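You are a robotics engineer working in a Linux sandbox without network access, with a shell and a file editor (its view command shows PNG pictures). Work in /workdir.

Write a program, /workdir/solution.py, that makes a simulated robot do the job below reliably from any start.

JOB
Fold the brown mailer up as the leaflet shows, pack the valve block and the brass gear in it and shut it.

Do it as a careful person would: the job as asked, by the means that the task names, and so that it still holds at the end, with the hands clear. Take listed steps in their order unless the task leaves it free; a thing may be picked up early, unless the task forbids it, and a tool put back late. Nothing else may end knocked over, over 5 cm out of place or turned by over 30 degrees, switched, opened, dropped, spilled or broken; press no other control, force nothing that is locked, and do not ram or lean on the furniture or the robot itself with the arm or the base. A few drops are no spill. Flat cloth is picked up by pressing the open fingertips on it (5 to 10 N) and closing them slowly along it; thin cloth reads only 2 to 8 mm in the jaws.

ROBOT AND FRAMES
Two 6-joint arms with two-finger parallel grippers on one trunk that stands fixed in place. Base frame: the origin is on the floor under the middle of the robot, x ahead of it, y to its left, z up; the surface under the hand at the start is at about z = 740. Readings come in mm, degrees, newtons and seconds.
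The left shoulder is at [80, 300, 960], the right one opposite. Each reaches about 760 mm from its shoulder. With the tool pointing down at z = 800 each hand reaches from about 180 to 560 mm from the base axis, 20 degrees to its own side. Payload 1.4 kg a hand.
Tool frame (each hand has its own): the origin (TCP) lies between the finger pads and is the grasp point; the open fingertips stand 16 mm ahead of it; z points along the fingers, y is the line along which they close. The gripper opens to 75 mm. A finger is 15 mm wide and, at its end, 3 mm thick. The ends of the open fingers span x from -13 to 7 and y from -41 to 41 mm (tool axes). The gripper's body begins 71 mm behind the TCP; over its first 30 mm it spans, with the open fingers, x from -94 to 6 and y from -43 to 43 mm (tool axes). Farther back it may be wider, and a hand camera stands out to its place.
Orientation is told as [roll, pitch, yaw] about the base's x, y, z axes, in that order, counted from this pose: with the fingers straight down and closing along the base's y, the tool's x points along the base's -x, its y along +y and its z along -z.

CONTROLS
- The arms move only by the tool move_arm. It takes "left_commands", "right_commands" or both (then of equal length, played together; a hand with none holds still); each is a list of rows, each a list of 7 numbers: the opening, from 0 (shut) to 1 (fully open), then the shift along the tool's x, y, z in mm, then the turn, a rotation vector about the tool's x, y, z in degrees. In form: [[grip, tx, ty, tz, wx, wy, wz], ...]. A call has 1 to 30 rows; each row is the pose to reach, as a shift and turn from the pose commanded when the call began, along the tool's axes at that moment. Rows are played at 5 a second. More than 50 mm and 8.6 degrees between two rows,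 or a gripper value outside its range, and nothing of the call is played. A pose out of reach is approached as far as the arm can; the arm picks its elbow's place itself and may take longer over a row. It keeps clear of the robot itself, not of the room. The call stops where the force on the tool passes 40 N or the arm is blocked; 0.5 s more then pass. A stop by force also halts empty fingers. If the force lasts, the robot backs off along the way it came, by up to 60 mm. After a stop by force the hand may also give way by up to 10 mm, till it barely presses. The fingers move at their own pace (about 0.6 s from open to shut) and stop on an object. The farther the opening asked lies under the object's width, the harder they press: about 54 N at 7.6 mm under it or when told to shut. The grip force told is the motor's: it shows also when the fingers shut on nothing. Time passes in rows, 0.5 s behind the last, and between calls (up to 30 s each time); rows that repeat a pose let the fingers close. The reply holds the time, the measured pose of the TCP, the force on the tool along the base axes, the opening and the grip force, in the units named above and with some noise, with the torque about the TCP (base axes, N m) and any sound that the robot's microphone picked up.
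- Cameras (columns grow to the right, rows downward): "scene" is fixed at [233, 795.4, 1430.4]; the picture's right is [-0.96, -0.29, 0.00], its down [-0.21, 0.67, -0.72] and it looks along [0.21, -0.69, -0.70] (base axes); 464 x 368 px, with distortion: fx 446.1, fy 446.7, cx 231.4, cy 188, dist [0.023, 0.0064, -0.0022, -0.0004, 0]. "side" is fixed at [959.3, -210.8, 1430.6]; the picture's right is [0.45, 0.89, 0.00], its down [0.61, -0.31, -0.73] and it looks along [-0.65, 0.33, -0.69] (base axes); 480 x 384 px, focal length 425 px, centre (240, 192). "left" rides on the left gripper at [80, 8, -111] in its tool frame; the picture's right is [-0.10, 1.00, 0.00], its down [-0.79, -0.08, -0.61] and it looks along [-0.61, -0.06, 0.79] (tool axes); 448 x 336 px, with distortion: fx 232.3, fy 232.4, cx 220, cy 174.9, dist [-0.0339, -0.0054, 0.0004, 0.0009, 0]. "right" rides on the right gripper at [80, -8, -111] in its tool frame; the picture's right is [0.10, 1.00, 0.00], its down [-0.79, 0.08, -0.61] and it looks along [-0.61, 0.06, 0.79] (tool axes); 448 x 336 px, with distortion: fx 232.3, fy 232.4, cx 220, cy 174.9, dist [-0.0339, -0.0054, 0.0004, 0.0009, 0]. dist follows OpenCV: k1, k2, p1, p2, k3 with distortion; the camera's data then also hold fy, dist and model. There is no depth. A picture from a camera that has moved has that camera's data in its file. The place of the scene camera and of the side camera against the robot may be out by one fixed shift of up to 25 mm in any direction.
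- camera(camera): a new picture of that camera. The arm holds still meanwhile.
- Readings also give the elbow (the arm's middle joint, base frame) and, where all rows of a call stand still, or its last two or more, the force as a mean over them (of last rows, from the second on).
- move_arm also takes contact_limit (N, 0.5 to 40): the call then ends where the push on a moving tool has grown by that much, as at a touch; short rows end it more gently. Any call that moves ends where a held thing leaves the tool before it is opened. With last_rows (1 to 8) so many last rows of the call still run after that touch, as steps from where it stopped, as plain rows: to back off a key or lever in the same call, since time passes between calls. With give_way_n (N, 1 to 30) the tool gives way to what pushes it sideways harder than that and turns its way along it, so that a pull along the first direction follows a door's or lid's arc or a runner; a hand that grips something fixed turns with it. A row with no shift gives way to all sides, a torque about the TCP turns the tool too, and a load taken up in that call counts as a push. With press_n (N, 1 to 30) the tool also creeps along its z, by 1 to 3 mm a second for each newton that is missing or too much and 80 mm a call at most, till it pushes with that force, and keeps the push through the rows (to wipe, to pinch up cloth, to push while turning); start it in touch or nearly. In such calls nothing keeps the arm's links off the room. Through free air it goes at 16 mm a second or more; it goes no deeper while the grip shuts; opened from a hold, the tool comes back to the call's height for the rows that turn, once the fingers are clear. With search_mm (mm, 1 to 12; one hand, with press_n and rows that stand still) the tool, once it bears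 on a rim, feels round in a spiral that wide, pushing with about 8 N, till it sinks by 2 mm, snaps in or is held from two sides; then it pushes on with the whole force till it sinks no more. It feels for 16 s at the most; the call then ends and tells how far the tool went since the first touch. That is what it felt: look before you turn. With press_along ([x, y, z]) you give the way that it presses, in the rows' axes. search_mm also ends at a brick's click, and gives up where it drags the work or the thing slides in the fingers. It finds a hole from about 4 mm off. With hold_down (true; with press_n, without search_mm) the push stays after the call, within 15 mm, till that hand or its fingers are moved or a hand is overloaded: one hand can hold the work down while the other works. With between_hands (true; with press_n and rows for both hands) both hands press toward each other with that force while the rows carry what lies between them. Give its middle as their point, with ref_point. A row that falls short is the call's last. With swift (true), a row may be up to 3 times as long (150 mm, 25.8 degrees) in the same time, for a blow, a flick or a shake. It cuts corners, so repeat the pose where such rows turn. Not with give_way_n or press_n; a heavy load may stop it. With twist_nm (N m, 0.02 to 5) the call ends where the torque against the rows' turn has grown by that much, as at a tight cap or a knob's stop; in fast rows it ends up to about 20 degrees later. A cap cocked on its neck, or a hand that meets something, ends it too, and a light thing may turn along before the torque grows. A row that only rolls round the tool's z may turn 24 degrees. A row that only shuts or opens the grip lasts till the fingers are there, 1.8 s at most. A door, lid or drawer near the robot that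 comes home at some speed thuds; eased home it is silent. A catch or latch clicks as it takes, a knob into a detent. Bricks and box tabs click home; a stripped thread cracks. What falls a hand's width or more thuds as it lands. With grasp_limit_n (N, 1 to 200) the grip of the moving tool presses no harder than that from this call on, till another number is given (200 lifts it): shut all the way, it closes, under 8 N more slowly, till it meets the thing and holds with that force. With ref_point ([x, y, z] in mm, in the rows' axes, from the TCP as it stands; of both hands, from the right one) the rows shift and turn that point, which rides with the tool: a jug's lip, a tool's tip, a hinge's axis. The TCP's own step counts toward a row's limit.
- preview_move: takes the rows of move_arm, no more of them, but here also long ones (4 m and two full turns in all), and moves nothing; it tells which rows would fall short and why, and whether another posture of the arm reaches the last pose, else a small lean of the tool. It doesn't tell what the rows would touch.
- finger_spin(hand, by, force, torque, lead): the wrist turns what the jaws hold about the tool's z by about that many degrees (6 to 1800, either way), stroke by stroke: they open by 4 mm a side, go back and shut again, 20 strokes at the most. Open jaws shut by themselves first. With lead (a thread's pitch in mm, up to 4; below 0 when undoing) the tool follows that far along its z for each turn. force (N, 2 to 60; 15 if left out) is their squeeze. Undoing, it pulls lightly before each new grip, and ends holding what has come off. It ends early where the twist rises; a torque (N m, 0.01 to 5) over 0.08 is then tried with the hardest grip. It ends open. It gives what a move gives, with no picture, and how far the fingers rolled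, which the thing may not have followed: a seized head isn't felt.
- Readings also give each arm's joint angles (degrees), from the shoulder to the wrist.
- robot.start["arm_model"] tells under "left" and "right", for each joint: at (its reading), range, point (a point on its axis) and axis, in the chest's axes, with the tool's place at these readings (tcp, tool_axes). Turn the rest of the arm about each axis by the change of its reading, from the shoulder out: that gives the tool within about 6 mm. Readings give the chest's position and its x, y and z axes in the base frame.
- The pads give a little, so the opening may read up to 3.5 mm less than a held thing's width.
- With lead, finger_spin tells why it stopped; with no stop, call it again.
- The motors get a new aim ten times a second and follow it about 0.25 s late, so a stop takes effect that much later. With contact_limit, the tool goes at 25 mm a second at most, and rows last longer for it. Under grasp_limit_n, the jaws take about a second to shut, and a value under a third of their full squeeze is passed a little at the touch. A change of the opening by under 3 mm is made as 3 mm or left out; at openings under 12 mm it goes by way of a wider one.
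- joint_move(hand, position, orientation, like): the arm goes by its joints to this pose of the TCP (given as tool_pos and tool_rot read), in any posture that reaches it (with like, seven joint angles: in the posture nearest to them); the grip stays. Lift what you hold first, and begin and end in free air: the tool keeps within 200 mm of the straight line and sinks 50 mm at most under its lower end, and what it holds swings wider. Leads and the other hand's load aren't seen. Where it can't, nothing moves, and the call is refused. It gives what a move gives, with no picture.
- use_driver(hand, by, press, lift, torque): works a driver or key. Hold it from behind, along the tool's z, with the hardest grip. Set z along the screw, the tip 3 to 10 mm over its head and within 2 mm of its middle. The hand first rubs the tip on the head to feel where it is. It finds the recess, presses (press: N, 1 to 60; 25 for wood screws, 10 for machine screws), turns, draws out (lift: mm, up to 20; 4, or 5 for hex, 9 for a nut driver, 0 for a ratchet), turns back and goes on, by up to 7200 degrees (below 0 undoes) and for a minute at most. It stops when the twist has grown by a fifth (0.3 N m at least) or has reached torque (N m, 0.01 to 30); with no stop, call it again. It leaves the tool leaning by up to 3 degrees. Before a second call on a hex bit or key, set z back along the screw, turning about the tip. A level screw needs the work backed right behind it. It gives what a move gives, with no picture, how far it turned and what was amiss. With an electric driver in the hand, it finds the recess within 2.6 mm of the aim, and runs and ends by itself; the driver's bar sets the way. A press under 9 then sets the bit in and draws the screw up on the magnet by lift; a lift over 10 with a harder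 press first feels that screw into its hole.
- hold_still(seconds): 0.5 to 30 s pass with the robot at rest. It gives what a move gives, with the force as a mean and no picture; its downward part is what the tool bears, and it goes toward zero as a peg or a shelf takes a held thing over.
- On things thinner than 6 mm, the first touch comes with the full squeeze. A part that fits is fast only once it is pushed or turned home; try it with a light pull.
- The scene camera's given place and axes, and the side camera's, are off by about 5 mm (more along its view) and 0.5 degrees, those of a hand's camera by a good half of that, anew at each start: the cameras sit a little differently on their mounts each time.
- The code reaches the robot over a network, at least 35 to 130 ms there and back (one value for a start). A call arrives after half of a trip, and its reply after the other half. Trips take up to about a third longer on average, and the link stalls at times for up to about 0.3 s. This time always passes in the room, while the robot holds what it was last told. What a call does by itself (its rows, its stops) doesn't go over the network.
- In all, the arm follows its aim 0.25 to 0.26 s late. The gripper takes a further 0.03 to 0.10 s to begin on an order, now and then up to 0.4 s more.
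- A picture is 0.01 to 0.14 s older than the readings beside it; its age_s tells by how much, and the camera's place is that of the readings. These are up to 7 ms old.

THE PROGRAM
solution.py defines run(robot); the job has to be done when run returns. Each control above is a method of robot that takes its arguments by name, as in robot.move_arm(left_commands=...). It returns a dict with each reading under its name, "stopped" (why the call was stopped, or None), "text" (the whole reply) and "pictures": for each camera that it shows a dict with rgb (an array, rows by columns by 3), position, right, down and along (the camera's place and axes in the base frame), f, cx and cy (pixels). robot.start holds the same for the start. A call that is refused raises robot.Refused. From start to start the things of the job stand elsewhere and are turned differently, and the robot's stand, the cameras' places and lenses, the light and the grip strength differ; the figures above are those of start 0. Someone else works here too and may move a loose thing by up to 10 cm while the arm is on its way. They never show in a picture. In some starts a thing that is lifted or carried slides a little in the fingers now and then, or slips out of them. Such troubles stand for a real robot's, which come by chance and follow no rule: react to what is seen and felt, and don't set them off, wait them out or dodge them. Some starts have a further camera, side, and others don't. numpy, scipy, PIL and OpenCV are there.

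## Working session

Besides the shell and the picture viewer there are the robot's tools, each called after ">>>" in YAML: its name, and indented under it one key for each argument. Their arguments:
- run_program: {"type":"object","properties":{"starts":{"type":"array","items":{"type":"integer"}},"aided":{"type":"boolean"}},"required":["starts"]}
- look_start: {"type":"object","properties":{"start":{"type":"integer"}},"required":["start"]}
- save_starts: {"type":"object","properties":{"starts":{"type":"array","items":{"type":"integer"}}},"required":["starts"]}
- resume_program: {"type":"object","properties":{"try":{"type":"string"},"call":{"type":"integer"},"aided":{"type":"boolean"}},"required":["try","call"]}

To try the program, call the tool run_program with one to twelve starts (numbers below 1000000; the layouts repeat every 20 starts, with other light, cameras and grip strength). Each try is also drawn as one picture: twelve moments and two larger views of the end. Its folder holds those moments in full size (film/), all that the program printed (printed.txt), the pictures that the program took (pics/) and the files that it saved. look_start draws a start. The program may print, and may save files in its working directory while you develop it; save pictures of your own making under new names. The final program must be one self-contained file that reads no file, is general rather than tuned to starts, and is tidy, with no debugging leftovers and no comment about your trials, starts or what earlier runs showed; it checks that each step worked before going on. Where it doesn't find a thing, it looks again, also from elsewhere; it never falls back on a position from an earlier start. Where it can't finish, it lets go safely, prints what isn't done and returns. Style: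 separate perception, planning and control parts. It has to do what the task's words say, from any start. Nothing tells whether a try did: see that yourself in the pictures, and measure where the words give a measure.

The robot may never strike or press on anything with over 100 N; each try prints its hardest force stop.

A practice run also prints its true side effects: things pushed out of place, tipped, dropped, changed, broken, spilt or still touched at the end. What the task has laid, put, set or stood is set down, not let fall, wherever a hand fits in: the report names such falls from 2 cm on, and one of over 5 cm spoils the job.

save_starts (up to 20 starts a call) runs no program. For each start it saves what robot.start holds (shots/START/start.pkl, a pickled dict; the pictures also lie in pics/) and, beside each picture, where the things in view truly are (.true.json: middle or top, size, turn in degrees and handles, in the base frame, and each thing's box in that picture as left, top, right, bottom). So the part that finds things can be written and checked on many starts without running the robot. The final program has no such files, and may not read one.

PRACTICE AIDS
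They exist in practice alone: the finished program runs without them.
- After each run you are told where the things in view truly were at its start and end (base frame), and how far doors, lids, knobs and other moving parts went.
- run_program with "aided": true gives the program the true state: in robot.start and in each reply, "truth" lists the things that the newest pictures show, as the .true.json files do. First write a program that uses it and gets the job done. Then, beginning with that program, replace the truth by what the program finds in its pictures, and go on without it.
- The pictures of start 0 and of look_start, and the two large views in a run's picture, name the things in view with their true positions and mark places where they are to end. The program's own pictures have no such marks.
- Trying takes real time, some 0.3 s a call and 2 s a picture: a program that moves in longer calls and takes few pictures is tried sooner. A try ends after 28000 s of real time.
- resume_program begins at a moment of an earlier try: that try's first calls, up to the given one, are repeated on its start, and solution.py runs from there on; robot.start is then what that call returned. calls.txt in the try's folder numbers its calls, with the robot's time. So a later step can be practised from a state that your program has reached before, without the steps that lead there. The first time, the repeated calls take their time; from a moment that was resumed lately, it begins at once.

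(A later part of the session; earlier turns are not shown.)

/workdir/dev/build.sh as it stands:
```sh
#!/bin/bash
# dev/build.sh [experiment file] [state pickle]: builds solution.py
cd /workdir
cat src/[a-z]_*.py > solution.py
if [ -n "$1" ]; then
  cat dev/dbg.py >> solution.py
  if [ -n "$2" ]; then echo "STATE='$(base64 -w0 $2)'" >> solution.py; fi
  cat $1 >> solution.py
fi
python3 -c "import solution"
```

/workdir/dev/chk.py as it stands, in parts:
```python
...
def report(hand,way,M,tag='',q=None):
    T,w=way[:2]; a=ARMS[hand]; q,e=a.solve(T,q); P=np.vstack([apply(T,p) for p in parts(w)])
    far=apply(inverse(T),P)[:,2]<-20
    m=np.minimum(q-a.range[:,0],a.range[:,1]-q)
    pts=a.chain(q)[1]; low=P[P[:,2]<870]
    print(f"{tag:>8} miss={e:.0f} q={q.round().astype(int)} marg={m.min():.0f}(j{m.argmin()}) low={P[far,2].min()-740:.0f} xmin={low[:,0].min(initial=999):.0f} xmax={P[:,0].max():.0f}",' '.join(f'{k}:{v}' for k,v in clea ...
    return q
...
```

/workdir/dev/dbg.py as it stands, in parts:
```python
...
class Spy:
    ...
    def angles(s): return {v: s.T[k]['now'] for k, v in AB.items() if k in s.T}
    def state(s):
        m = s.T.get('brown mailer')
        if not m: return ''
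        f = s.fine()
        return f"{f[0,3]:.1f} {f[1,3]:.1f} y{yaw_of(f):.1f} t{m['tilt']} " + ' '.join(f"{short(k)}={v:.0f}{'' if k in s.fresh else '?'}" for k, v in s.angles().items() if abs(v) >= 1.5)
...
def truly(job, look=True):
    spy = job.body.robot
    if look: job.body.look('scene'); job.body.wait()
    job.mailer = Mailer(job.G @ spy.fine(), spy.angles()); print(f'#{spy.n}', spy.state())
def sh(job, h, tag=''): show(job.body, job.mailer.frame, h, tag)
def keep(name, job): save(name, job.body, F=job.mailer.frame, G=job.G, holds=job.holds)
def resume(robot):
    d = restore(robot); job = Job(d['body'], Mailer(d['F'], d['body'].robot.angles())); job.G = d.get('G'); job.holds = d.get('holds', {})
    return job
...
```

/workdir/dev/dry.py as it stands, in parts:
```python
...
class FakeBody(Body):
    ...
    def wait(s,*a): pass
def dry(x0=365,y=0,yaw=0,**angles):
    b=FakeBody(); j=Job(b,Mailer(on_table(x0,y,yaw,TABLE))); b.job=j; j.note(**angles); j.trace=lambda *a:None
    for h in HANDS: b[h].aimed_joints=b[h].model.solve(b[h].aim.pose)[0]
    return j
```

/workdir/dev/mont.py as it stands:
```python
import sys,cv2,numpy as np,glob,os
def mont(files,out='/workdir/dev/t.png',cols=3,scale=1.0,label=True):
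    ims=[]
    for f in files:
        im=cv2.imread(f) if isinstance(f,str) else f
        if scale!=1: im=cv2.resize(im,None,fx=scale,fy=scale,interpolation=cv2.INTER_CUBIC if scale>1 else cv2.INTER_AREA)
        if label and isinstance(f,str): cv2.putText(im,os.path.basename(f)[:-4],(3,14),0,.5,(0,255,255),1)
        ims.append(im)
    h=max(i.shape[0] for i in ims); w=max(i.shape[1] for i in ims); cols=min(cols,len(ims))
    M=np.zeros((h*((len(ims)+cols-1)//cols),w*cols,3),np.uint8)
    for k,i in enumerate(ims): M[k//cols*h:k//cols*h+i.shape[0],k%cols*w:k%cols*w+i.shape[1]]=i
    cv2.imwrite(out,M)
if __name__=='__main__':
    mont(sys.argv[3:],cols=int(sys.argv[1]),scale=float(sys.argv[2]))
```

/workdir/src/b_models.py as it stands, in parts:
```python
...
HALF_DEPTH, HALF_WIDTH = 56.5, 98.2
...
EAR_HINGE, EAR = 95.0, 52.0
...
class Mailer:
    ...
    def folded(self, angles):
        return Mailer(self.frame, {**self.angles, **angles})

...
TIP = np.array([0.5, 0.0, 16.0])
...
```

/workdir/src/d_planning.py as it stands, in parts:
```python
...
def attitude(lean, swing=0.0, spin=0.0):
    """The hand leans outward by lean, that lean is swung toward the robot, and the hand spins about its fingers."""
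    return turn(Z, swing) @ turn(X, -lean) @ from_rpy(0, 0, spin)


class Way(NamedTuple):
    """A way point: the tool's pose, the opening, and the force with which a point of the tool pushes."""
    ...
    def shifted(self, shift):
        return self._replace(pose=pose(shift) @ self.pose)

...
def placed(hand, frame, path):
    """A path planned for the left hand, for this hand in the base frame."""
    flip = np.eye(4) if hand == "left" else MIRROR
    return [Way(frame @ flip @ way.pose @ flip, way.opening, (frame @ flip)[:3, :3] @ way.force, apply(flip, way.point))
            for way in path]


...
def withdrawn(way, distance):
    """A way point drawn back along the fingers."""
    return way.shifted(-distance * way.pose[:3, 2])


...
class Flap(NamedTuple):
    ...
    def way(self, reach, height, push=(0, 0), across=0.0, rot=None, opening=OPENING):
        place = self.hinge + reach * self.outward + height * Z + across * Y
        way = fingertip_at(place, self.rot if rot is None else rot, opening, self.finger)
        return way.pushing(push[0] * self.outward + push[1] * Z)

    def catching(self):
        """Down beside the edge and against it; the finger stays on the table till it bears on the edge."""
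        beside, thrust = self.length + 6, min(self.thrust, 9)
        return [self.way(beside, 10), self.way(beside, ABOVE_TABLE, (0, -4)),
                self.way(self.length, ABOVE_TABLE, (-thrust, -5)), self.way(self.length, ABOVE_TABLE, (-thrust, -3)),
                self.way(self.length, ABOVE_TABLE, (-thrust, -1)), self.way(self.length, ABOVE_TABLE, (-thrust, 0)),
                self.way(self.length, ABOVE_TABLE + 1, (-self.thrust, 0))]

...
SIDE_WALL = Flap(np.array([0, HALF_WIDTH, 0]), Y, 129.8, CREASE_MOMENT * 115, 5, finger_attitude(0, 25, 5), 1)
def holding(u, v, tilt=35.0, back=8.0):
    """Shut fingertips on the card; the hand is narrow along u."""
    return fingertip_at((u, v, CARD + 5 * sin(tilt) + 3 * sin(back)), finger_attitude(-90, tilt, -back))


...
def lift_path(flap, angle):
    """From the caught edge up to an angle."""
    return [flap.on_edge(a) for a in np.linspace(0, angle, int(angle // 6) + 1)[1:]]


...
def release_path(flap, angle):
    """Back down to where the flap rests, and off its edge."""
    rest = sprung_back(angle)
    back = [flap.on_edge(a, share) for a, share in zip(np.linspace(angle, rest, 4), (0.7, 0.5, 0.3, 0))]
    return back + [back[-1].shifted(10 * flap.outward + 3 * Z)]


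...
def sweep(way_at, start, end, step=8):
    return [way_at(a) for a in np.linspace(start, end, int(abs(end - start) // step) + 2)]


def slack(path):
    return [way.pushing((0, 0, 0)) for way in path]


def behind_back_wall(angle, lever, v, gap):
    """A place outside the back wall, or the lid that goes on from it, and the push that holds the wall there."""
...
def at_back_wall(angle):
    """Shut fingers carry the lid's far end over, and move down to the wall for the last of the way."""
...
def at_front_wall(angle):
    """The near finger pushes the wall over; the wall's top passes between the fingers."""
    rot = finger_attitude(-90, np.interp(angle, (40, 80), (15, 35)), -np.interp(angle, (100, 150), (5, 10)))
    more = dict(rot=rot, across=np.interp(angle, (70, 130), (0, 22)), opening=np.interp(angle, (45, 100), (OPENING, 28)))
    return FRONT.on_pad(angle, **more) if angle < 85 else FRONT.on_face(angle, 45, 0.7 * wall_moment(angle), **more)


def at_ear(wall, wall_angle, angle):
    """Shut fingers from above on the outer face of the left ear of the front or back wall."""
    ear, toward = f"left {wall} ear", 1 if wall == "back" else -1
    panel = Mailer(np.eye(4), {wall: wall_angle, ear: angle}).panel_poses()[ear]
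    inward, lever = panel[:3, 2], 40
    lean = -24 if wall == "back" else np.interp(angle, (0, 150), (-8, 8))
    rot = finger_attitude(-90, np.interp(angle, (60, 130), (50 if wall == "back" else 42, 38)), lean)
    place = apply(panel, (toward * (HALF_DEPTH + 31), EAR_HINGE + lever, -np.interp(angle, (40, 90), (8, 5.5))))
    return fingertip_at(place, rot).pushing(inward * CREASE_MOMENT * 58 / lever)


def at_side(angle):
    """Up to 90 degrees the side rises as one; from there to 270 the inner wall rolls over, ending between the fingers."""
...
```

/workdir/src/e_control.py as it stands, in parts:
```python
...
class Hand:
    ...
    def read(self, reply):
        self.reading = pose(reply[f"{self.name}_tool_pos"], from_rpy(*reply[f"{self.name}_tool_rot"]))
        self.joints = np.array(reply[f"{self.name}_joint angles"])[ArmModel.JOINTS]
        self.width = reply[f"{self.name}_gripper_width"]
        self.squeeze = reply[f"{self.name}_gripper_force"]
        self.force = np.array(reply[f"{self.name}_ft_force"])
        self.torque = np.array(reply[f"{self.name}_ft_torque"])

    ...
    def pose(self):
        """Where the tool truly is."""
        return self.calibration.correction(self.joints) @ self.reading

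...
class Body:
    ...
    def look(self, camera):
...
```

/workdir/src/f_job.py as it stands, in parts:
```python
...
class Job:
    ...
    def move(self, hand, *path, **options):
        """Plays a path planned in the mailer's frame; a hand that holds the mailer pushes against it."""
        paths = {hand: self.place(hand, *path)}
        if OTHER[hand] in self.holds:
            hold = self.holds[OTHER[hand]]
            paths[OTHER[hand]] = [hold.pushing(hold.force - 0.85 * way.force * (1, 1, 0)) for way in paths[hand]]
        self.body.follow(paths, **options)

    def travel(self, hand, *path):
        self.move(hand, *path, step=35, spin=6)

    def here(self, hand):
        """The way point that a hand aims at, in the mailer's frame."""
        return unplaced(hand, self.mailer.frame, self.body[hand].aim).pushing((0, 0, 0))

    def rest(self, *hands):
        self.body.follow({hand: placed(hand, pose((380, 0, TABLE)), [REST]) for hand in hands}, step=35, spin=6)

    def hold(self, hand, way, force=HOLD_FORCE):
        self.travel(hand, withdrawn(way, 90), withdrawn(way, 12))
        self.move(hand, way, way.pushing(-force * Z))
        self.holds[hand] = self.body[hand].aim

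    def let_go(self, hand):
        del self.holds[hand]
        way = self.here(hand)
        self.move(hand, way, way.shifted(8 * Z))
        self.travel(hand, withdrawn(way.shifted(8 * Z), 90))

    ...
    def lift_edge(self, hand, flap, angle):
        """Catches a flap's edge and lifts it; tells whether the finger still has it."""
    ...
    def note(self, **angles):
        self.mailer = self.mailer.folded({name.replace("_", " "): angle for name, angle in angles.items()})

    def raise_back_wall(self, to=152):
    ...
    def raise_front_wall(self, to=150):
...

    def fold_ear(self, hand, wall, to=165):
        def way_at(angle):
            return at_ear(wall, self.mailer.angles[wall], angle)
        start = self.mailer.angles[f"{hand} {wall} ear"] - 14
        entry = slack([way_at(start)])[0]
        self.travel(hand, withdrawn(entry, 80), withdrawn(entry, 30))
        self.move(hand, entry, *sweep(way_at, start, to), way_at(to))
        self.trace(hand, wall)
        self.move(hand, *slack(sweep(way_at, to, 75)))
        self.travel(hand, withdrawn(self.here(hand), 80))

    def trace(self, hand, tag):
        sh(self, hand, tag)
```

>>> resume_program:
  try: "043_start17"
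  call: 147
  aided: true

```text
start 17: the program ran to its end; ended at 338 s after 35 calls; force stops 0; side effects: mailer is still touched; picture: runs/044_start17/film.png
truly, at the start (base frame, mm): brown mailer middle [379.0, 4.0, 741.0], turned -98.0 degrees; valve block middle [484.0, 325.0, 748.0], turned -75.0 degrees; brown mailer inside top [383.0, 3.0, 743.0], turned -98.0 degrees; brass gear middle [558.0, -288.0, 748.0], turned 89.0 degrees; brown mailer right inner wall middle [351.0, -194.0, 741.0], turned to 0.0 degrees (shut 90.0, open 0.0); brown mailer left inner wall middle [406.0, 201.0, 741.0], turned to 0.0 degrees (shut 90.0, open 0.0); brown mailer right wall top middle [356.0, -160.0, 741.0], turned to 0.0 degrees (shut 90.0, open 0.0); brown mailer left wall top middle [402.0, 167.0, 741.0], turned to 0.0 degrees (shut 90.0, open 0.0); brown mailer right outer wall middle [360.0, -125.0, 741.0], turned to -0.0 degrees (shut 90.0, open 0.0); brown mailer right front ear middle [276.0, -103.0, 741.0], turned to -0.0 degrees (shut 90.0, open 0.0); brown mailer left front ear middle [310.0, 135.0, 741.0], turned to -0.0 degrees (shut 90.0, open 0.0)
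truly, at the end (base frame, mm): brown mailer middle [369.0, 2.0, 741.0], turned -89.0 degrees; valve block middle [484.0, 325.0, 748.0], turned -75.0 degrees; brown mailer inside top [373.0, 2.0, 743.0], turned -89.0 degrees; brass gear middle [558.0, -288.0, 748.0], turned 89.0 degrees; brown mailer left front ear middle [319.0, 100.0, 779.0], turned to 81.1 degrees (shut 90.0, open 0.0); brown mailer left outer wall middle [366.0, 132.0, 742.0], turned to 0.4 degrees (shut 90.0, open 0.0); brown mailer left back ear middle [428.0, 104.0, 780.0], turned to 77.4 degrees (shut 90.0, open 0.0); brown mailer front wall middle [299.0, 1.0, 770.0], turned to 63.8 degrees (shut 90.0, open 0.0); brown mailer left wall top middle [365.0, 167.0, 742.0], turned to 1.1 degrees (shut 90.0, open 0.0); brown mailer back wall middle [448.0, 4.0, 763.0], turned to 43.7 degrees (shut 90.0, open 0.0); brown mailer right front ear middle [323.0, -98.0, 779.0], turned to 80.2 degrees (shut 90.0, open 0.0); brown mailer right wall top middle [372.0, -163.0, 742.0], turned to -0.5 degrees (shut 90.0, open 0.0); brown mailer right inner wall middle [373.0, -197.0, 742.0], turned to 0.5 degrees (shut 90.0, open 0.0); brown mailer right outer wall middle [372.0, -128.0, 742.0], turned to 0.0 degrees (shut 90.0, open 0.0); brown mailer left inner wall middle [364.0, 201.0, 743.0], turned to 1.1 degrees (shut 90.0, open 0.0); brown mailer right back ear middle [451.0, -116.0, 761.0], turned to -4.7 degrees (shut 90.0, open 0.0)
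truly, parts that move: brown mailer right inner wall turns from 90 (shut) to 0 (open) degrees: 0 at the start, 0 to 0.6 on the way, 0.5 at the end; brown mailer left inner wall turns from 90 (shut) to 0 (open) degrees: 0 at the start, 0 to 1.2 on the way, 1.1 at the end; brown mailer right wall top turns from 90 (shut) to 0 (open) degrees: 0 at the start, -0.5 to 0.2 on the way, -0.5 at the end; brown mailer left wall top turns from 90 (shut) to 0 (open) degrees: 0 at the start, 0 to 1.1 on the way, 1.1 at the end; brown mailer right outer wall turns from 90 (shut) to 0 (open) degrees: -0 at the start, -0 to 0.7 on the way, 0 at the end; brown mailer right front ear turns from 90 (shut) to 0 (open) degrees: -0 at the start, -23.4 to 155.1 on the way, 80.2 at the end; brown mailer left front ear turns from 90 (shut) to 0 (open) degrees: -0 at the start, -23.4 to 156.4 on the way, 81.1 at the end; brown mailer back wall turns from 90 (shut) to 0 (open) degrees: 38.2 at the start, 38.1 to 147.8 on the way, 43.7 at the end
#149 in l tip=85.8 131.8 29.8 err=3.8 0.8 1.7 P=1.7 -2.3 -3.4 |F|=4 w=0/39 | 366.2 1.4 y-0.1 t0 F=80 B=76 lfe=-23? lbe=-5 rfe=-23 rbe=-11
#150 20 l tip=51.7 133.6 32.0 err=-6.0 -2.2 -0.8 P=-2.6 0.5 2.1 |F|=4 w=0/40 | 366.2 1.4 y-0.1 t0 F=80 B=81 lfe=-23 lbe=33 rfe=-23 rbe=-11
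#151 60 l tip=27.8 118.9 38.4 err=-4.8 -3.4 0.6 P=-2.2 -1.3 2.4 |F|=4 w=0/39 | 366.2 1.4 y-0.1 t0 F=80 B=81 lfe=-23 lbe=63 rfe=-23 rbe=-11
#152 110 l tip=26.6 80.7 45.3 err=3.4 -7.2 5.8 P=0.8 -0.3 1.3 |F|=2 w=0/40 | 366.2 1.4 y-0.1 t0 F=80 B=70 lfe=-23 lbe=115 rfe=-23 rbe=-11
#153 157 l tip=49.7 59.4 41.5 err=8.9 -1.5 5.4 P=3.1 -1.1 -1.0 |F|=5 w=0/39 | 366.2 1.4 y-0.1 t0 F=80 B=64 lfe=-23 lbe=152 rfe=-23 rbe=-11
#157 366.2 1.6 y-0.1 t0 F=80 B=64 lfe=-23 lbe=78 rfe=-23 rbe=-11
#159 front l tip=-48.5 60.6 35.5 err=-8.6 -0.3 -0.3 P=-1.5 0.3 -1.2 |F|=2 w=0/39 | 366.2 1.6 y-0.1 t0 F=76 B=64 lfe=156 lbe=78 rfe=-23 rbe=-11
#163 366.2 1.6 y-0.1 t0 F=76 B=64 lfe=81 lbe=78 rfe=-23 rbe=-11
#172 366.2 1.6 y-0.1 t0 F=76 B=64 lfe=81 lbe=78 rfe=-23 rbe=-11
#174 back r tip=57.8 -59.7 44.0 err=7.3 1.3 4.9 P=3.2 2.3 -1.4 |F|=4 w=0/39 | 368.8 2.4 y1.3 t0 F=76 B=44 lfe=81 lbe=77 rfe=-23 rbe=-5
#178 front r tip=-51.6 -62.4 35.9 err=-9.1 -1.5 -1.0 P=-1.9 0.3 -0.6 |F|=2 w=0/39 | 368.8 2.4 y1.3 t0 F=64 B=44 lfe=81 lbe=77 rfe=155 rbe=-5
#182 368.8 2.2 y1.1 t0 F=64 B=44 lfe=81 lbe=77 rfe=80 rbe=-5
SAVED s8 182
```

```bash
cd /workdir; cat > dev/x11.py <<'EOF'
def main(robot):
    job = resume(robot); body = job.body; spy = body.robot
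    rot = attitude(72, 10)
    def at(a, gap, v=84):
        place, _ = behind_back_wall(a, 150, v, gap); point = TIP - 18 * Z
        return Way(pose(place - rot @ point, rot), 0., np.zeros(3), point)
    out = []
    for a in (70, 85, 60, 75, 90, 45, 90, 110, 25, 60, 90):
        B = spy.angles()['back']; s = 1 if a > B else -1; g = 7 if s > 0 else -10
        job.travel('left', at(B - 10 * s, g, 215)); job.travel('left', at(B - 10 * s, g))
        job.move('left', *sweep(lambda x: at(x, g), B - 10 * s, a, 5), step=15); b = spy.angles()['back']; L = spy.angles()['lid']; f = 'back' in spy.fresh
        r = a - s * (45 if s > 0 else 35)
        job.move('left', *sweep(lambda x: at(x, g), a, max(r, 40) if s > 0 else min(r, 100), 5), step=15); job.travel('left', job.here('left').shifted((0, 131, 0)))
        body.look('scene'); body.wait(); print(f'{B:.0f} -> {b:.0f}{"" if f else "?"} (L {L:.0f}) -> {spy.angles()["back"]:.1f}   {spy.state()}')
EOF
dev/build.sh dev/x11.py runs/043_start17/s7.pkl
```

```text
(no output)
```

>>> resume_program:
  try: "043_start17"
  call: 147
  aided: true

```text
start 17: the program ran to its end; ended at 381 s after 77 calls; force stops 0; side effects: mailer is still touched; picture: runs/045_start17/film.png
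truly, at the start (base frame, mm): brown mailer middle [379.0, 4.0, 741.0], turned -98.0 degrees; valve block middle [484.0, 325.0, 748.0], turned -75.0 degrees; brown mailer inside top [383.0, 3.0, 743.0], turned -98.0 degrees; brass gear middle [558.0, -288.0, 748.0], turned 89.0 degrees; brown mailer right inner wall middle [351.0, -194.0, 741.0], turned to 0.0 degrees (shut 90.0, open 0.0); brown mailer left inner wall middle [406.0, 201.0, 741.0], turned to 0.0 degrees (shut 90.0, open 0.0); brown mailer right wall top middle [356.0, -160.0, 741.0], turned to 0.0 degrees (shut 90.0, open 0.0); brown mailer left wall top middle [402.0, 167.0, 741.0], turned to 0.0 degrees (shut 90.0, open 0.0); brown mailer right outer wall middle [360.0, -125.0, 741.0], turned to -0.0 degrees (shut 90.0, open 0.0); brown mailer right front ear middle [276.0, -103.0, 741.0], turned to -0.0 degrees (shut 90.0, open 0.0); brown mailer left front ear middle [310.0, 135.0, 741.0], turned to -0.0 degrees (shut 90.0, open 0.0)
truly, at the end (base frame, mm): brown mailer middle [333.0, -10.0, 741.0], turned -66.0 degrees; valve block middle [484.0, 325.0, 748.0], turned -75.0 degrees; brown mailer inside top [337.0, -9.0, 743.0], turned -66.0 degrees; brass gear middle [558.0, -288.0, 748.0], turned 89.0 degrees; brown mailer right outer wall middle [385.0, -129.0, 742.0], turned to 0.0 degrees (shut 90.0, open 0.0); brown mailer right back ear middle [441.0, -93.0, 770.0], turned to -7.6 degrees (shut 90.0, open 0.0); brown mailer right front ear middle [315.0, -147.0, 769.0], turned to -23.4 degrees (shut 90.0, open 0.0); brown mailer front wall middle [276.0, -35.0, 772.0], turned to 79.9 degrees (shut 90.0, open 0.0); brown mailer back wall middle [390.0, 15.0, 773.0], turned to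 78.6 degrees (shut 90.0, open 0.0); brown mailer right wall top middle [399.0, -161.0, 742.0], turned to -0.5 degrees (shut 90.0, open 0.0); brown mailer right lid wing middle [451.0, -79.0, 857.0], turned to -1.3 degrees (shut 90.0, open 0.0); brown mailer right inner wall middle [413.0, -193.0, 742.0], turned to 0.5 degrees (shut 90.0, open 0.0); brown mailer lid middle [406.0, 22.0, 857.0], turned to -0.3 degrees (shut 90.0, open 0.0); brown mailer left lid wing middle [362.0, 123.0, 858.0], turned to 1.4 degrees (shut 90.0, open 0.0); brown mailer left outer wall middle [281.0, 109.0, 741.0], turned to -0.0 degrees (shut 90.0, open 0.0); brown mailer left back ear middle [343.0, 125.0, 771.0], turned to -3.6 degrees (shut 90.0, open 0.0)
truly, parts that move: brown mailer right inner wall turns from 90 (shut) to 0 (open) degrees: 0 at the start, 0 to 0.5 on the way, 0.5 at the end; brown mailer left inner wall turns from 90 (shut) to 0 (open) degrees: 0 at the start, 0 to 1.2 on the way, 1 at the end; brown mailer right wall top turns from 90 (shut) to 0 (open) degrees: 0 at the start, -0.5 to 0 on the way, -0.5 at the end; brown mailer left wall top turns from 90 (shut) to 0 (open) degrees: 0 at the start, 0 to 1.1 on the way, 1 at the end; brown mailer right outer wall turns from 90 (shut) to 0 (open) degrees: -0 at the start, -0 to 0.1 on the way, 0 at the end; brown mailer right front ear turns from 90 (shut) to 0 (open) degrees: -0 at the start, -23.4 to -0 on the way, -23.4 at the end; brown mailer left front ear turns from 90 (shut) to 0 (open) degrees: -0 at the start, -23.4 to -0 on the way, -23.3 at the end; brown mailer right back ear turns from 90 (shut) to 0 (open) degrees: -11.3 at the start, -11.3 to -4.3 on the way, -7.6 at the end
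79 -> 65 (L 0) -> 64.5   366.4 1.4 y-0.3 t0 F=80 B=64 lfe=-23? lbe=-4 rfe=-23 rbe=-11
#157 EXTRA {'the right forearm leant on something, up to 5 N': ''} None
#158 EXTRA {'the right forearm leant on something, up to 5 N': ''} None
64 -> 83 (L -2) -> 78.6   362.4 1.2 y2.0 t0 F=80 B=79 L=-2 T=-2? lfe=-23 lbe=-4 rfe=-23 rbe=-11
79 -> 57 (L -2) -> 57.1   363.2 1.0 y1.8 t0 F=80 B=57 L=-2 lfe=-23? lbe=-4 rfe=-23 rbe=-8
57 -> 79 (L -0) -> 78.8   363.2 1.0 y1.8 t0 F=80 B=79 lfe=-23 lbe=-4 rfe=-23 rbe=-8
#178 EXTRA {'the right forearm leant on something, up to 6 N': ''} None
#179 EXTRA {'the right forearm leant on something, up to 5 N': ''} None
79 -> 83 (L -2) -> 78.6   356.0 -0.4 y6.5 t0 F=80 B=79 L=-2 lfe=-23? lbe=-4 rfe=-23 rbe=-8
79 -> 42 (L -2) -> 55.7   356.6 -0.4 y6.2 t0 F=80 B=56 L=-2 lfe=-23? lbe=-4 rfe=-23 rbe=-8
#192 EXTRA {'the right forearm leant on something, up to 5 N': ''} None
#193 EXTRA {'the right forearm leant on something, up to 5 N': ''} None
56 -> 82 (L -2) -> 78.4   353.8 -0.6 y7.8 t0 F=80 B=78 L=-2 lfe=-23? lbe=-4 rfe=-23 rbe=-8
#199 EXTRA {'the right forearm leant on something, up to 7 N': ''} None
#200 EXTRA {'the right forearm leant on something, up to 5 N': ''} None
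78 -> 84 (L -6) -> 78.4   332.8 -10.2 y23.6 t0 F=80 B=78 L=-2 T=-2? lfe=-23? lbe=-4 rfe=-23 rbe=-8
78 -> 78 (L -1) -> 78.4   332.8 -10.2 y23.6 t0 F=80 B=78 T=-2? lfe=-23? lbe=-4 rfe=-23 rbe=-8
78 -> 78 (L -1) -> 78.6   333.0 -10.2 y23.8 t0 F=80 B=79 lfe=-23? lbe=-4 rfe=-23 rbe=-8
79 -> 79 (L -0) -> 78.6   333.0 -10.2 y23.8 t0 F=80 B=79 lfe=-23? lbe=-4 rfe=-23 rbe=-8
```

```bash
cd /workdir
python3 - <<'EOF'
p='/workdir/src/d_planning.py'; s=open(p).read()
s=s.replace("(toward * (HALF_DEPTH + 31), EAR_HINGE + lever,","(toward * (HALF_DEPTH + np.interp(angle, (30, 110), (30, 18))), EAR_HINGE + lever,")
open(p,'w').write(s)
p='/workdir/src/f_job.py'; s=open(p).read()
a=s.index("    def fold_ear"); b=s.index("    def trace")
s=s[:a]+'''    def fold_ear(self, hand, wall, to=170):
        def way_at(angle):
            return at_ear(wall, np.interp(angle, (0, 60, 110, 160), (self.mailer.angles[wall], 86, 86, 74)), angle)
        start = self.mailer.angles[f"{hand} {wall} ear"]
        behind = (14 if wall == "back" else -14) * X
        entry = slack([way_at(start)])[0]
        self.travel(hand, withdrawn(entry, 90).shifted(behind), withdrawn(entry, 30).shifted(behind))
        self.move(hand, entry.shifted(behind), entry, *sweep(way_at, start, to), way_at(to))
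        self.trace(hand, wall)
        self.move(hand, *slack(sweep(lambda angle: at_ear(wall, 90, angle), to - 25, 75)))
        self.travel(hand, withdrawn(self.here(hand), 90))

'''+s[b:]
open(p,'w').write(s)
EOF
cat > dev/c2.py <<'EOF'
exec(open('/workdir/dev/dry.py').read())
j=dry(front=80,back=79,left_front_ear=-23,left_back_ear=-4)
j.hold('right',holding(-5,55,25,12))
j.fold_ear('left','back'); j.note(left_back_ear=88); j.fold_ear('left','front');j.note(left_front_ear=88)
j.rest('left'); f=SIDE_WALL
j.travel('left', f.way(f.length + 6, 80), f.way(f.length + 6, 20)); j.move('left',*f.catching(), *lift_path(f,45),*release_path(f,45)); j.note(left_outer=19)
e=slack([at_side(8)])[0]; j.travel('left', j.here('left').shifted((0,25,20)), withdrawn(e,50), withdrawn(e,35)); j.move('left',e,*sweep(at_side,8,268))
F=j.mailer.frame; M=j.mailer
R=lambda w,A,t,q=None,h='left': report(h,placed(h,F,[w])[0],M.folded(A),t,q)
for a in (-10,45,90,130,170): R(at_ear('back',84,a),{'back':84,'left back ear':a},a)
for a in (-20,45,90,130,170): R(at_ear('front',84,a),{'front':84,'left front ear':a},a)
R(holding(-5,55,25,12),{'back':90,'front':90},'h',None,'right')
EOF
python3 dev/c2.py
```

```text
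1 hold:37 T {'r:floor': (7, '26/26')}
3 fold_ear:98 T {'l:lbe': (7, '20/20')}
4 fold_ear:99 w {'l:hands': (16, '27/29')}
5 fold_ear:101 w {'l:hands': (16, '1/12')}
8 fold_ear:99 w {'l:hands': (11, '31/32')}
9 fold_ear:101 w {'l:hands': (12, '1/12')}
15  w {'l:table': (11, '4/48'), 'l:hands': (14, '37/48')}
     -10 miss=0 q=[ 10  31 132 -17  45 -77] marg=41(j5) low=25 xmin=348 xmax=461 lbe:-4@a lw:5@c
      45 miss=0 q=[ 12  26 142 -23  46 -75] marg=33(j2) low=27 xmin=327 xmax=423 lbe:-2@A
      90 miss=0 q=[ 21  24 146 -29  56 -67] marg=29(j2) low=35 xmin=291 xmax=402 lbe:1@A
     130 miss=0 q=[ 30  25 140 -25  68 -61] marg=35(j2) low=48 xmin=296 xmax=403 lfe:3@B lbe:1@a li:4@K
     170 miss=0 q=[ 31  29 134 -22  69 -60] marg=41(j2) low=46 xmin=317 xmax=424 back:6@a lbe:1@a lw:3@y li:2@K
     -20 miss=0 q=[ 22   9 156 -10  55 -63] marg=19(j2) low=51 xmin=227 xmax=319 lfe:-2@a
      45 miss=0 q=[ 17  18 140   4  51 -67] marg=35(j2) low=56 xmin=278 xmax=369 lfe:1@a
      90 miss=0 q=[ 21  25 129  10  52 -63] marg=46(j2) low=56 xmin=303 xmax=395 lfe:1@a
     130 miss=0 q=[ 26  29 123  14  54 -57] marg=52(j2) low=57 xmin=303 xmax=402 lfe:0@A
     170 miss=0 q=[ 30  28 125  12  54 -52] marg=50(j2) low=54 xmin=285 xmax=386 front:4@C lfe:2@A
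       h miss=0 q=[ 39  29 127   0  78 -51] marg=48(j2) low=47 xmin=291 xmax=388 floor:-0@a front:5@c
```

```bash
cd /workdir; cat > dev/x10.py <<'EOF'
def main(robot):
    job = resume(robot); body = job.body; spy = body.robot
    job.let_go('right'); job.hold('right', holding(-3, 57, 25, 10), 16)
    job.fold_ear('left', 'back'); truly(job)
    job.fold_ear('left', 'front'); truly(job); job.rest('left'); keep('s8', job)
    print('ahead', job.lift_edge('left', SIDE_WALL, 45)); truly(job)
    e = slack([at_side(8)])[0]; job.travel('left', job.here('left').shifted((0, 25, 20)), withdrawn(e, 50), withdrawn(e, 35)); job.move('left', e); keep('s9', job)
    for a, b in ((8, 50), (50, 75), (75, 90), (90, 120), (120, 150), (150, 180), (180, 210), (210, 240), (240, 268)):
        job.move('left', *sweep(at_side, a, b)); sh(job, 'left', b)
        if b in (90, 180, 268): body.look('right'); body.look('side')
    w = job.here('left'); job.move('left', *[w._replace(opening=0)] * 4, grasp_limit_n=25); sh(job, 'left', 'squeeze'); body.look('right'); body.look('side'); print(body.heard)
EOF
dev/build.sh dev/x10.py runs/043_start17/s7.pkl
```

```text
(no output)
```

>>> resume_program:
  try: "043_start17"
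  call: 147
  aided: true

```text
start 17: the program ran to its end; ended at 341 s after 38 calls; force stops 1, the hardest at 43 N; side effects: mailer is still touched; mailer left side is still touched; mailer left inner is still touched; picture: runs/046_start17/film.png
truly, at the start (base frame, mm): brown mailer middle [379.0, 4.0, 741.0], turned -98.0 degrees; valve block middle [484.0, 325.0, 748.0], turned -75.0 degrees; brown mailer inside top [383.0, 3.0, 743.0], turned -98.0 degrees; brass gear middle [558.0, -288.0, 748.0], turned 89.0 degrees; brown mailer right inner wall middle [351.0, -194.0, 741.0], turned to 0.0 degrees (shut 90.0, open 0.0); brown mailer left inner wall middle [406.0, 201.0, 741.0], turned to 0.0 degrees (shut 90.0, open 0.0); brown mailer right wall top middle [356.0, -160.0, 741.0], turned to 0.0 degrees (shut 90.0, open 0.0); brown mailer left wall top middle [402.0, 167.0, 741.0], turned to 0.0 degrees (shut 90.0, open 0.0); brown mailer right outer wall middle [360.0, -125.0, 741.0], turned to -0.0 degrees (shut 90.0, open 0.0); brown mailer right front ear middle [276.0, -103.0, 741.0], turned to -0.0 degrees (shut 90.0, open 0.0); brown mailer left front ear middle [310.0, 135.0, 741.0], turned to -0.0 degrees (shut 90.0, open 0.0)
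truly, at the end (base frame, mm): brown mailer middle [367.0, 2.0, 742.0], turned -90.0 degrees; valve block middle [484.0, 325.0, 748.0], turned -75.0 degrees; brass gear middle [558.0, -288.0, 748.0], turned 89.0 degrees; brown mailer left inner wall middle [367.0, 68.0, 796.0], turned to 108.3 degrees (shut 90.0, open 0.0); brown mailer left wall top middle [367.0, 95.0, 808.0], turned to 7.4 degrees (shut 90.0, open 0.0); brown mailer left outer wall middle [367.0, 98.0, 773.0], turned to 93.5 degrees (shut 90.0, open 0.0); brown mailer left front ear middle [326.0, 89.0, 777.0], turned to 107.0 degrees (shut 90.0, open 0.0); brown mailer left back ear middle [417.0, 94.0, 780.0], turned to 96.3 degrees (shut 90.0, open 0.0); brown mailer right outer wall middle [366.0, -128.0, 742.0], turned to 0.0 degrees (shut 90.0, open 0.0); brown mailer right front ear middle [292.0, -116.0, 768.0], turned to -23.3 degrees (shut 90.0, open 0.0); brown mailer front wall middle [302.0, 2.0, 772.0], turned to 74.2 degrees (shut 90.0, open 0.0); brown mailer right back ear middle [441.0, -118.0, 766.0], turned to -8.6 degrees (shut 90.0, open 0.0); brown mailer right wall top middle [366.0, -163.0, 742.0], turned to -0.5 degrees (shut 90.0, open 0.0); brown mailer back wall middle [439.0, 1.0, 769.0], turned to 59.7 degrees (shut 90.0, open 0.0); brown mailer right inner wall middle [366.0, -197.0, 742.0], turned to 0.5 degrees (shut 90.0, open 0.0); brown mailer left lid wing middle [484.0, 111.0, 843.0], turned to 0.0 degrees (shut 90.0, open 0.0)
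truly, parts that move: brown mailer right inner wall turns from 90 (shut) to 0 (open) degrees: 0 at the start, 0 to 0.5 on the way, 0.5 at the end; brown mailer left inner wall turns from 90 (shut) to 0 (open) degrees: 0 at the start, 0 to 108.3 on the way, 108.3 at the end; brown mailer right wall top turns from 90 (shut) to 0 (open) degrees: 0 at the start, -0.5 to 0 on the way, -0.5 at the end; brown mailer left wall top turns from 90 (shut) to 0 (open) degrees: 0 at the start, 0 to 51.3 on the way, 7.4 at the end; brown mailer right outer wall turns from 90 (shut) to 0 (open) degrees: -0 at the start, -0 to -0 on the way, 0 at the end; brown mailer right front ear turns from 90 (shut) to 0 (open) degrees: -0 at the start, -23.4 to -0 on the way, -23.3 at the end; brown mailer left front ear turns from 90 (shut) to 0 (open) degrees: -0 at the start, -23.4 to 172 on the way, 107 at the end; brown mailer right back ear turns from 90 (shut) to 0 (open) degrees: -11.3 at the start, -11.3 to -8.6 on the way, -8.6 at the end
2 0.0 3.7 P=3.3 -2.3 -1.9 |F|=5 w=0/39 | 366.2 1.6 y-0.1 t0 F=80 B=64 lfe=-23 lbe=172 rfe=-23 rbe=-11
#157 366.2 1.6 y-0.1 t0 F=80 B=59 lfe=-23 lbe=78 rfe=-23 rbe=-9
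#160 front l tip=-54.5 58.0 20.7 err=-6.3 1.2 -1.9 P=-4.4 0.3 2.0 |F|=5 w=0/39 | 366.4 1.6 y-0.3 t0 F=76 B=59 lfe=172 lbe=78 rfe=-23 rbe=-9
#164 366.4 1.6 y-0.3 t0 F=76 B=59 lfe=91 lbe=78 rfe=-23 rbe=-9
SAVED s8 165
ahead 10.299911499272914
#171 366.6 1.6 y-0.3 t0 F=76 B=59 lfe=91 lbe=78 lo=10 lr=10 rfe=-23 rbe=-9
SAVED s9 173
#174 50 l tip=-0.5 174.0 87.8 err=-0.5 -3.0 2.4 P=-2.2 -2.6 1.2 |F|=4 w=0/39 | 366.6 1.8 y-0.2 t0 F=76 B=59 lfe=91 lbe=78 lo=40 lr=18 li=6 rfe=-23 rbe=-9
#175 75 l tip=0.8 130.1 114.5 err=0.8 -4.2 3.7 P=-0.1 -0.1 3.2 |F|=3 w=0/40 | 366.6 1.8 y-0.2 t0 F=76 B=59 lfe=91 lbe=78 lo=66 lr=18 li=6 rfe=-23 rbe=-9
#176 90 l tip=1.8 99.4 119.6 err=1.8 -5.3 3.2 P=3.2 -2.5 -0.1 |F|=4 w=0/39 | 366.6 1.8 y-0.2 t0 F=76 B=59 lfe=91 lbe=84 lo=81 lr=18 li=6 rfe=-23 rbe=-9
#179 120 l tip=-0.7 69.7 115.6 err=-0.7 -7.7 3.2 P=1.1 -1.7 -2.3 |F|=3 w=45/0 | 366.6 1.8 y-0.2 t0 F=76 B=59 lfe=93 lbe=93 lo=91 lr=23 li=10 rfe=-23 rbe=-9
#180 150 l tip=-2.2 52.0 94.2 err=-2.2 -4.0 -0.8 P=2.9 -2.0 -1.6 |F|=4 w=60/1 | 366.6 1.8 y-0.2 t0 F=76 B=59 lfe=106 lbe=100 lo=94 lr=42 li=14 rfe=-23 rbe=-9
#181 180 l tip=-2.8 46.2 65.2 err=-2.8 -0.3 -4.0 P=0.1 -1.6 -4.9 |F|=5 w=57/0 | 366.6 1.8 y-0.2 t0 F=76 B=59 lfe=103 lbe=102 lo=93 lr=51 li=41 rfe=-23 rbe=-9
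#184 210 l tip=-2.5 48.8 47.8 err=-2.5 -4.0 2.4 P=8.8 -8.3 -24.3 |F|=28 w=50/9 | 366.6 1.8 y-0.2 t0 F=76 B=60 lfe=119 lbe=101 lo=96 lr=21 li=90 rfe=-23 rbe=-9
#185 EXTRA {'stops so far': '1, the hardest at 43 N'} stopped in row 5 (left hand): the force on the tool passed its limit at 43 N (the readings are from after the stop); the commanded pose is now the measured one
ob.move('left', *sweep(at_side, a, b)); sh(job, 'left', b)
    ~~~~~~~~^^^^^^^^^^^^^^^^^^^^^^^^^^^^^^^
  File "solution.py", line 812, in move
    self.body.follow(paths, **options)
    ~~~~~~~~~~~~~~~~^^^^^^^^^^^^^^^^^^
  File "solution.py", line 758, in follow
    self._send(self.robot.move_arm, paths, **arguments, **options)
    ~~~~~~~~~~^^^^^^^^^^^^^^^^^^^^^^^^^^^^^^^^^^^^^^^^^^^^^^^^^^^^
  File "solution.py", line 744, in _send
    raise Trouble(f"a move did not get through ({reason})")
sol.Trouble: a move did not get through (stopped in row 5 (left hand): the force on the tool passed its limit at 43 N (the readings are from after the stop); the commanded pose is now the measured one)
```

```bash
cd /workdir; ls runs/046_start17/pics | tail -12; head -c 400 runs/046_start17/printed.txt; cd runs/046_start17; python3 ../../dev/mont.py 3 1 $(ls pics/*.png | tail -4) film/1[01]*.png
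```

```text
201_scene.json
201_scene.png
209_scene.json
209_scene.png
216_right.json
216_right.png
217_side.json
217_side.png
222_right.json
222_right.png
223_side.json
223_side.png
#153 back l tip=55.4 56.9 26.4 err=7.2 0.0 3.7 P=3.3 -2.3 -1.9 |F|=5 w=0/39 | 366.2 1.6 y-0.1 t0 F=80 B=64 lfe=-23 lbe=172 rfe=-23 rbe=-11
#157 366.2 1.6 y-0.1 t0 F=80 B=59 lfe=-23 lbe=78 rfe=-23 rbe=-9
#160 front l tip=-54.5 58.0 20.7 err=-6.3 1.2 -1.9 P=-4.4 0.3 2.0 |F|=5 w=0/39 | 366.4 1.6 y-0.3 t0 F=76 B=59 lfe=172 lbe=78 rfe=-23 rbe=-9
#164 366.4 1.6 y-0.3 t0 F=76 B=59 lfe=91 lbe=78 rfe=-23 r
```

View /workdir/dev/t.png

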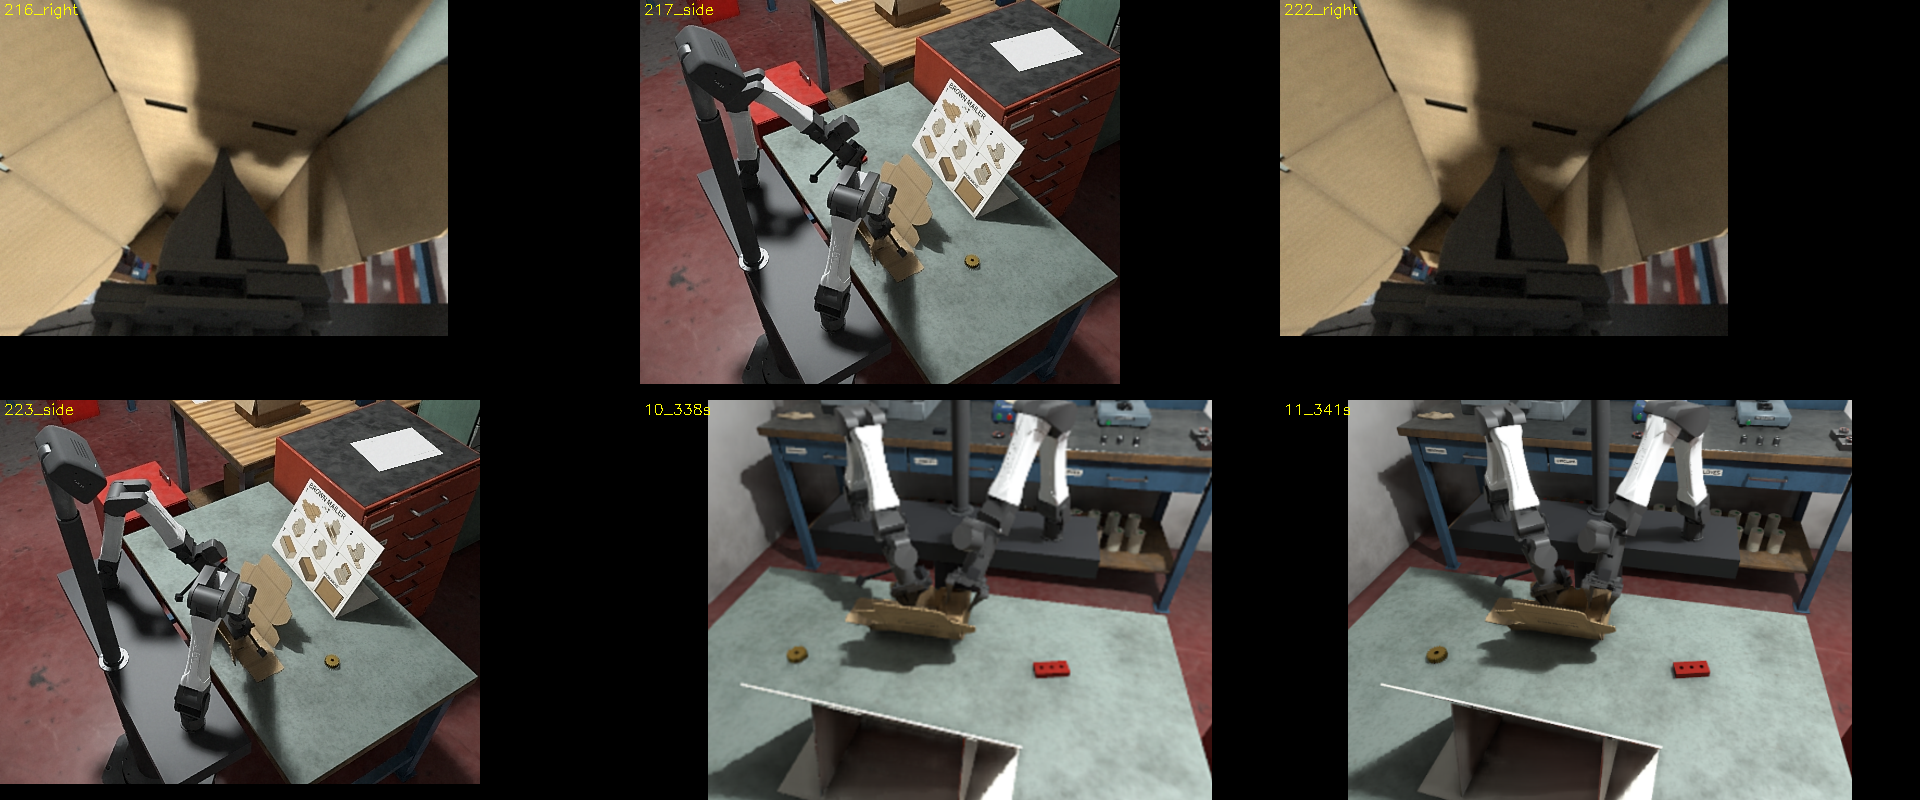

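```bash
cd /workdir
ls runs | tr '\n' ' '
cat > dev/x10.py <<'EOF'
def nudge(job):
    job.raise_back_wall(96, True); job.rest('left'); job.raise_front_wall(96, True); truly(job); job.rest('left')
def main(robot):
    job = resume(robot); body = job.body; spy = body.robot
    e = slack([at_back_wall(48)])[0]
    job.travel("left", e.shifted((-30, 130, 0)), e.shifted((0, 100, 0)), e.shifted((0, 50, 0)))
    job.move("left", *slack(sweep(at_back_wall, 48, 92))); sh(job, 'left'); job.move('left', *slack(sweep(at_back_wall, 92, 72)))
    job.travel("left", job.here("left").shifted((10, 0, 0)), job.here("left").shifted((10, 110, 0))); job.rest('left')
    e = slack([at_front_wall(60)])[0]
    job.travel("left", e.shifted((-5, 0, 90)), e.shifted((-5, 0, 15))); job.move('left', *slack(sweep(at_front_wall, 60, 97))); sh(job, 'left')
    job.move('left', *slack(sweep(at_front_wall, 97, 72))); job.travel('left', job.here('left').shifted((0, 10, 70))); job.rest('left'); truly(job)
    print('ahead', job.lift_edge('left', SIDE_WALL, 45)); truly(job)
    e = slack([at_side(8)])[0]; job.travel('left', job.here('left').shifted((0, 25, 20)), withdrawn(e, 50), withdrawn(e, 35)); job.move('left', e)
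    job.move('left', *sweep(at_side, 8, 150)); sh(job, 'left', 150);  keep('s9', job)
    for a, b in ((150, 180), (180, 195), (195, 210), (210, 225), (225, 240), (240, 268)):
        job.move('left', *sweep(at_side, a, b)); sh(job, 'left', b)
    w = job.here('left'); job.move('left', *[w._replace(opening=0)] * 4, grasp_limit_n=25); sh(job, 'left', 'squeeze'); body.look('left'); body.look('side'); print(body.heard)
EOF
dev/build.sh dev/x10.py runs/046_start17/s8.pkl
```

```text
002_start17 003_start17 004_start17 005_start17 006_start17 007_start17 008_start17 009_start18 010_start17 011_start17 012_start17 013_start10 013_start17 014_start17 015_start17 016_start10 016_start17 017_start10 017_start17 018_start17 019_start17 020_start17 021_start17 022_start17 023_start17 024_start17 025_start17 026_start17 027_start17 028_start17 029_start17 030_start17 031_start17 032_start17 033_start17 034_start17 035_start17 036_start17 037_start17 038_start17 039_start17 040_start17 041_start17 042_start17 043_start17 044_start17 045_start17 046_start17 
```

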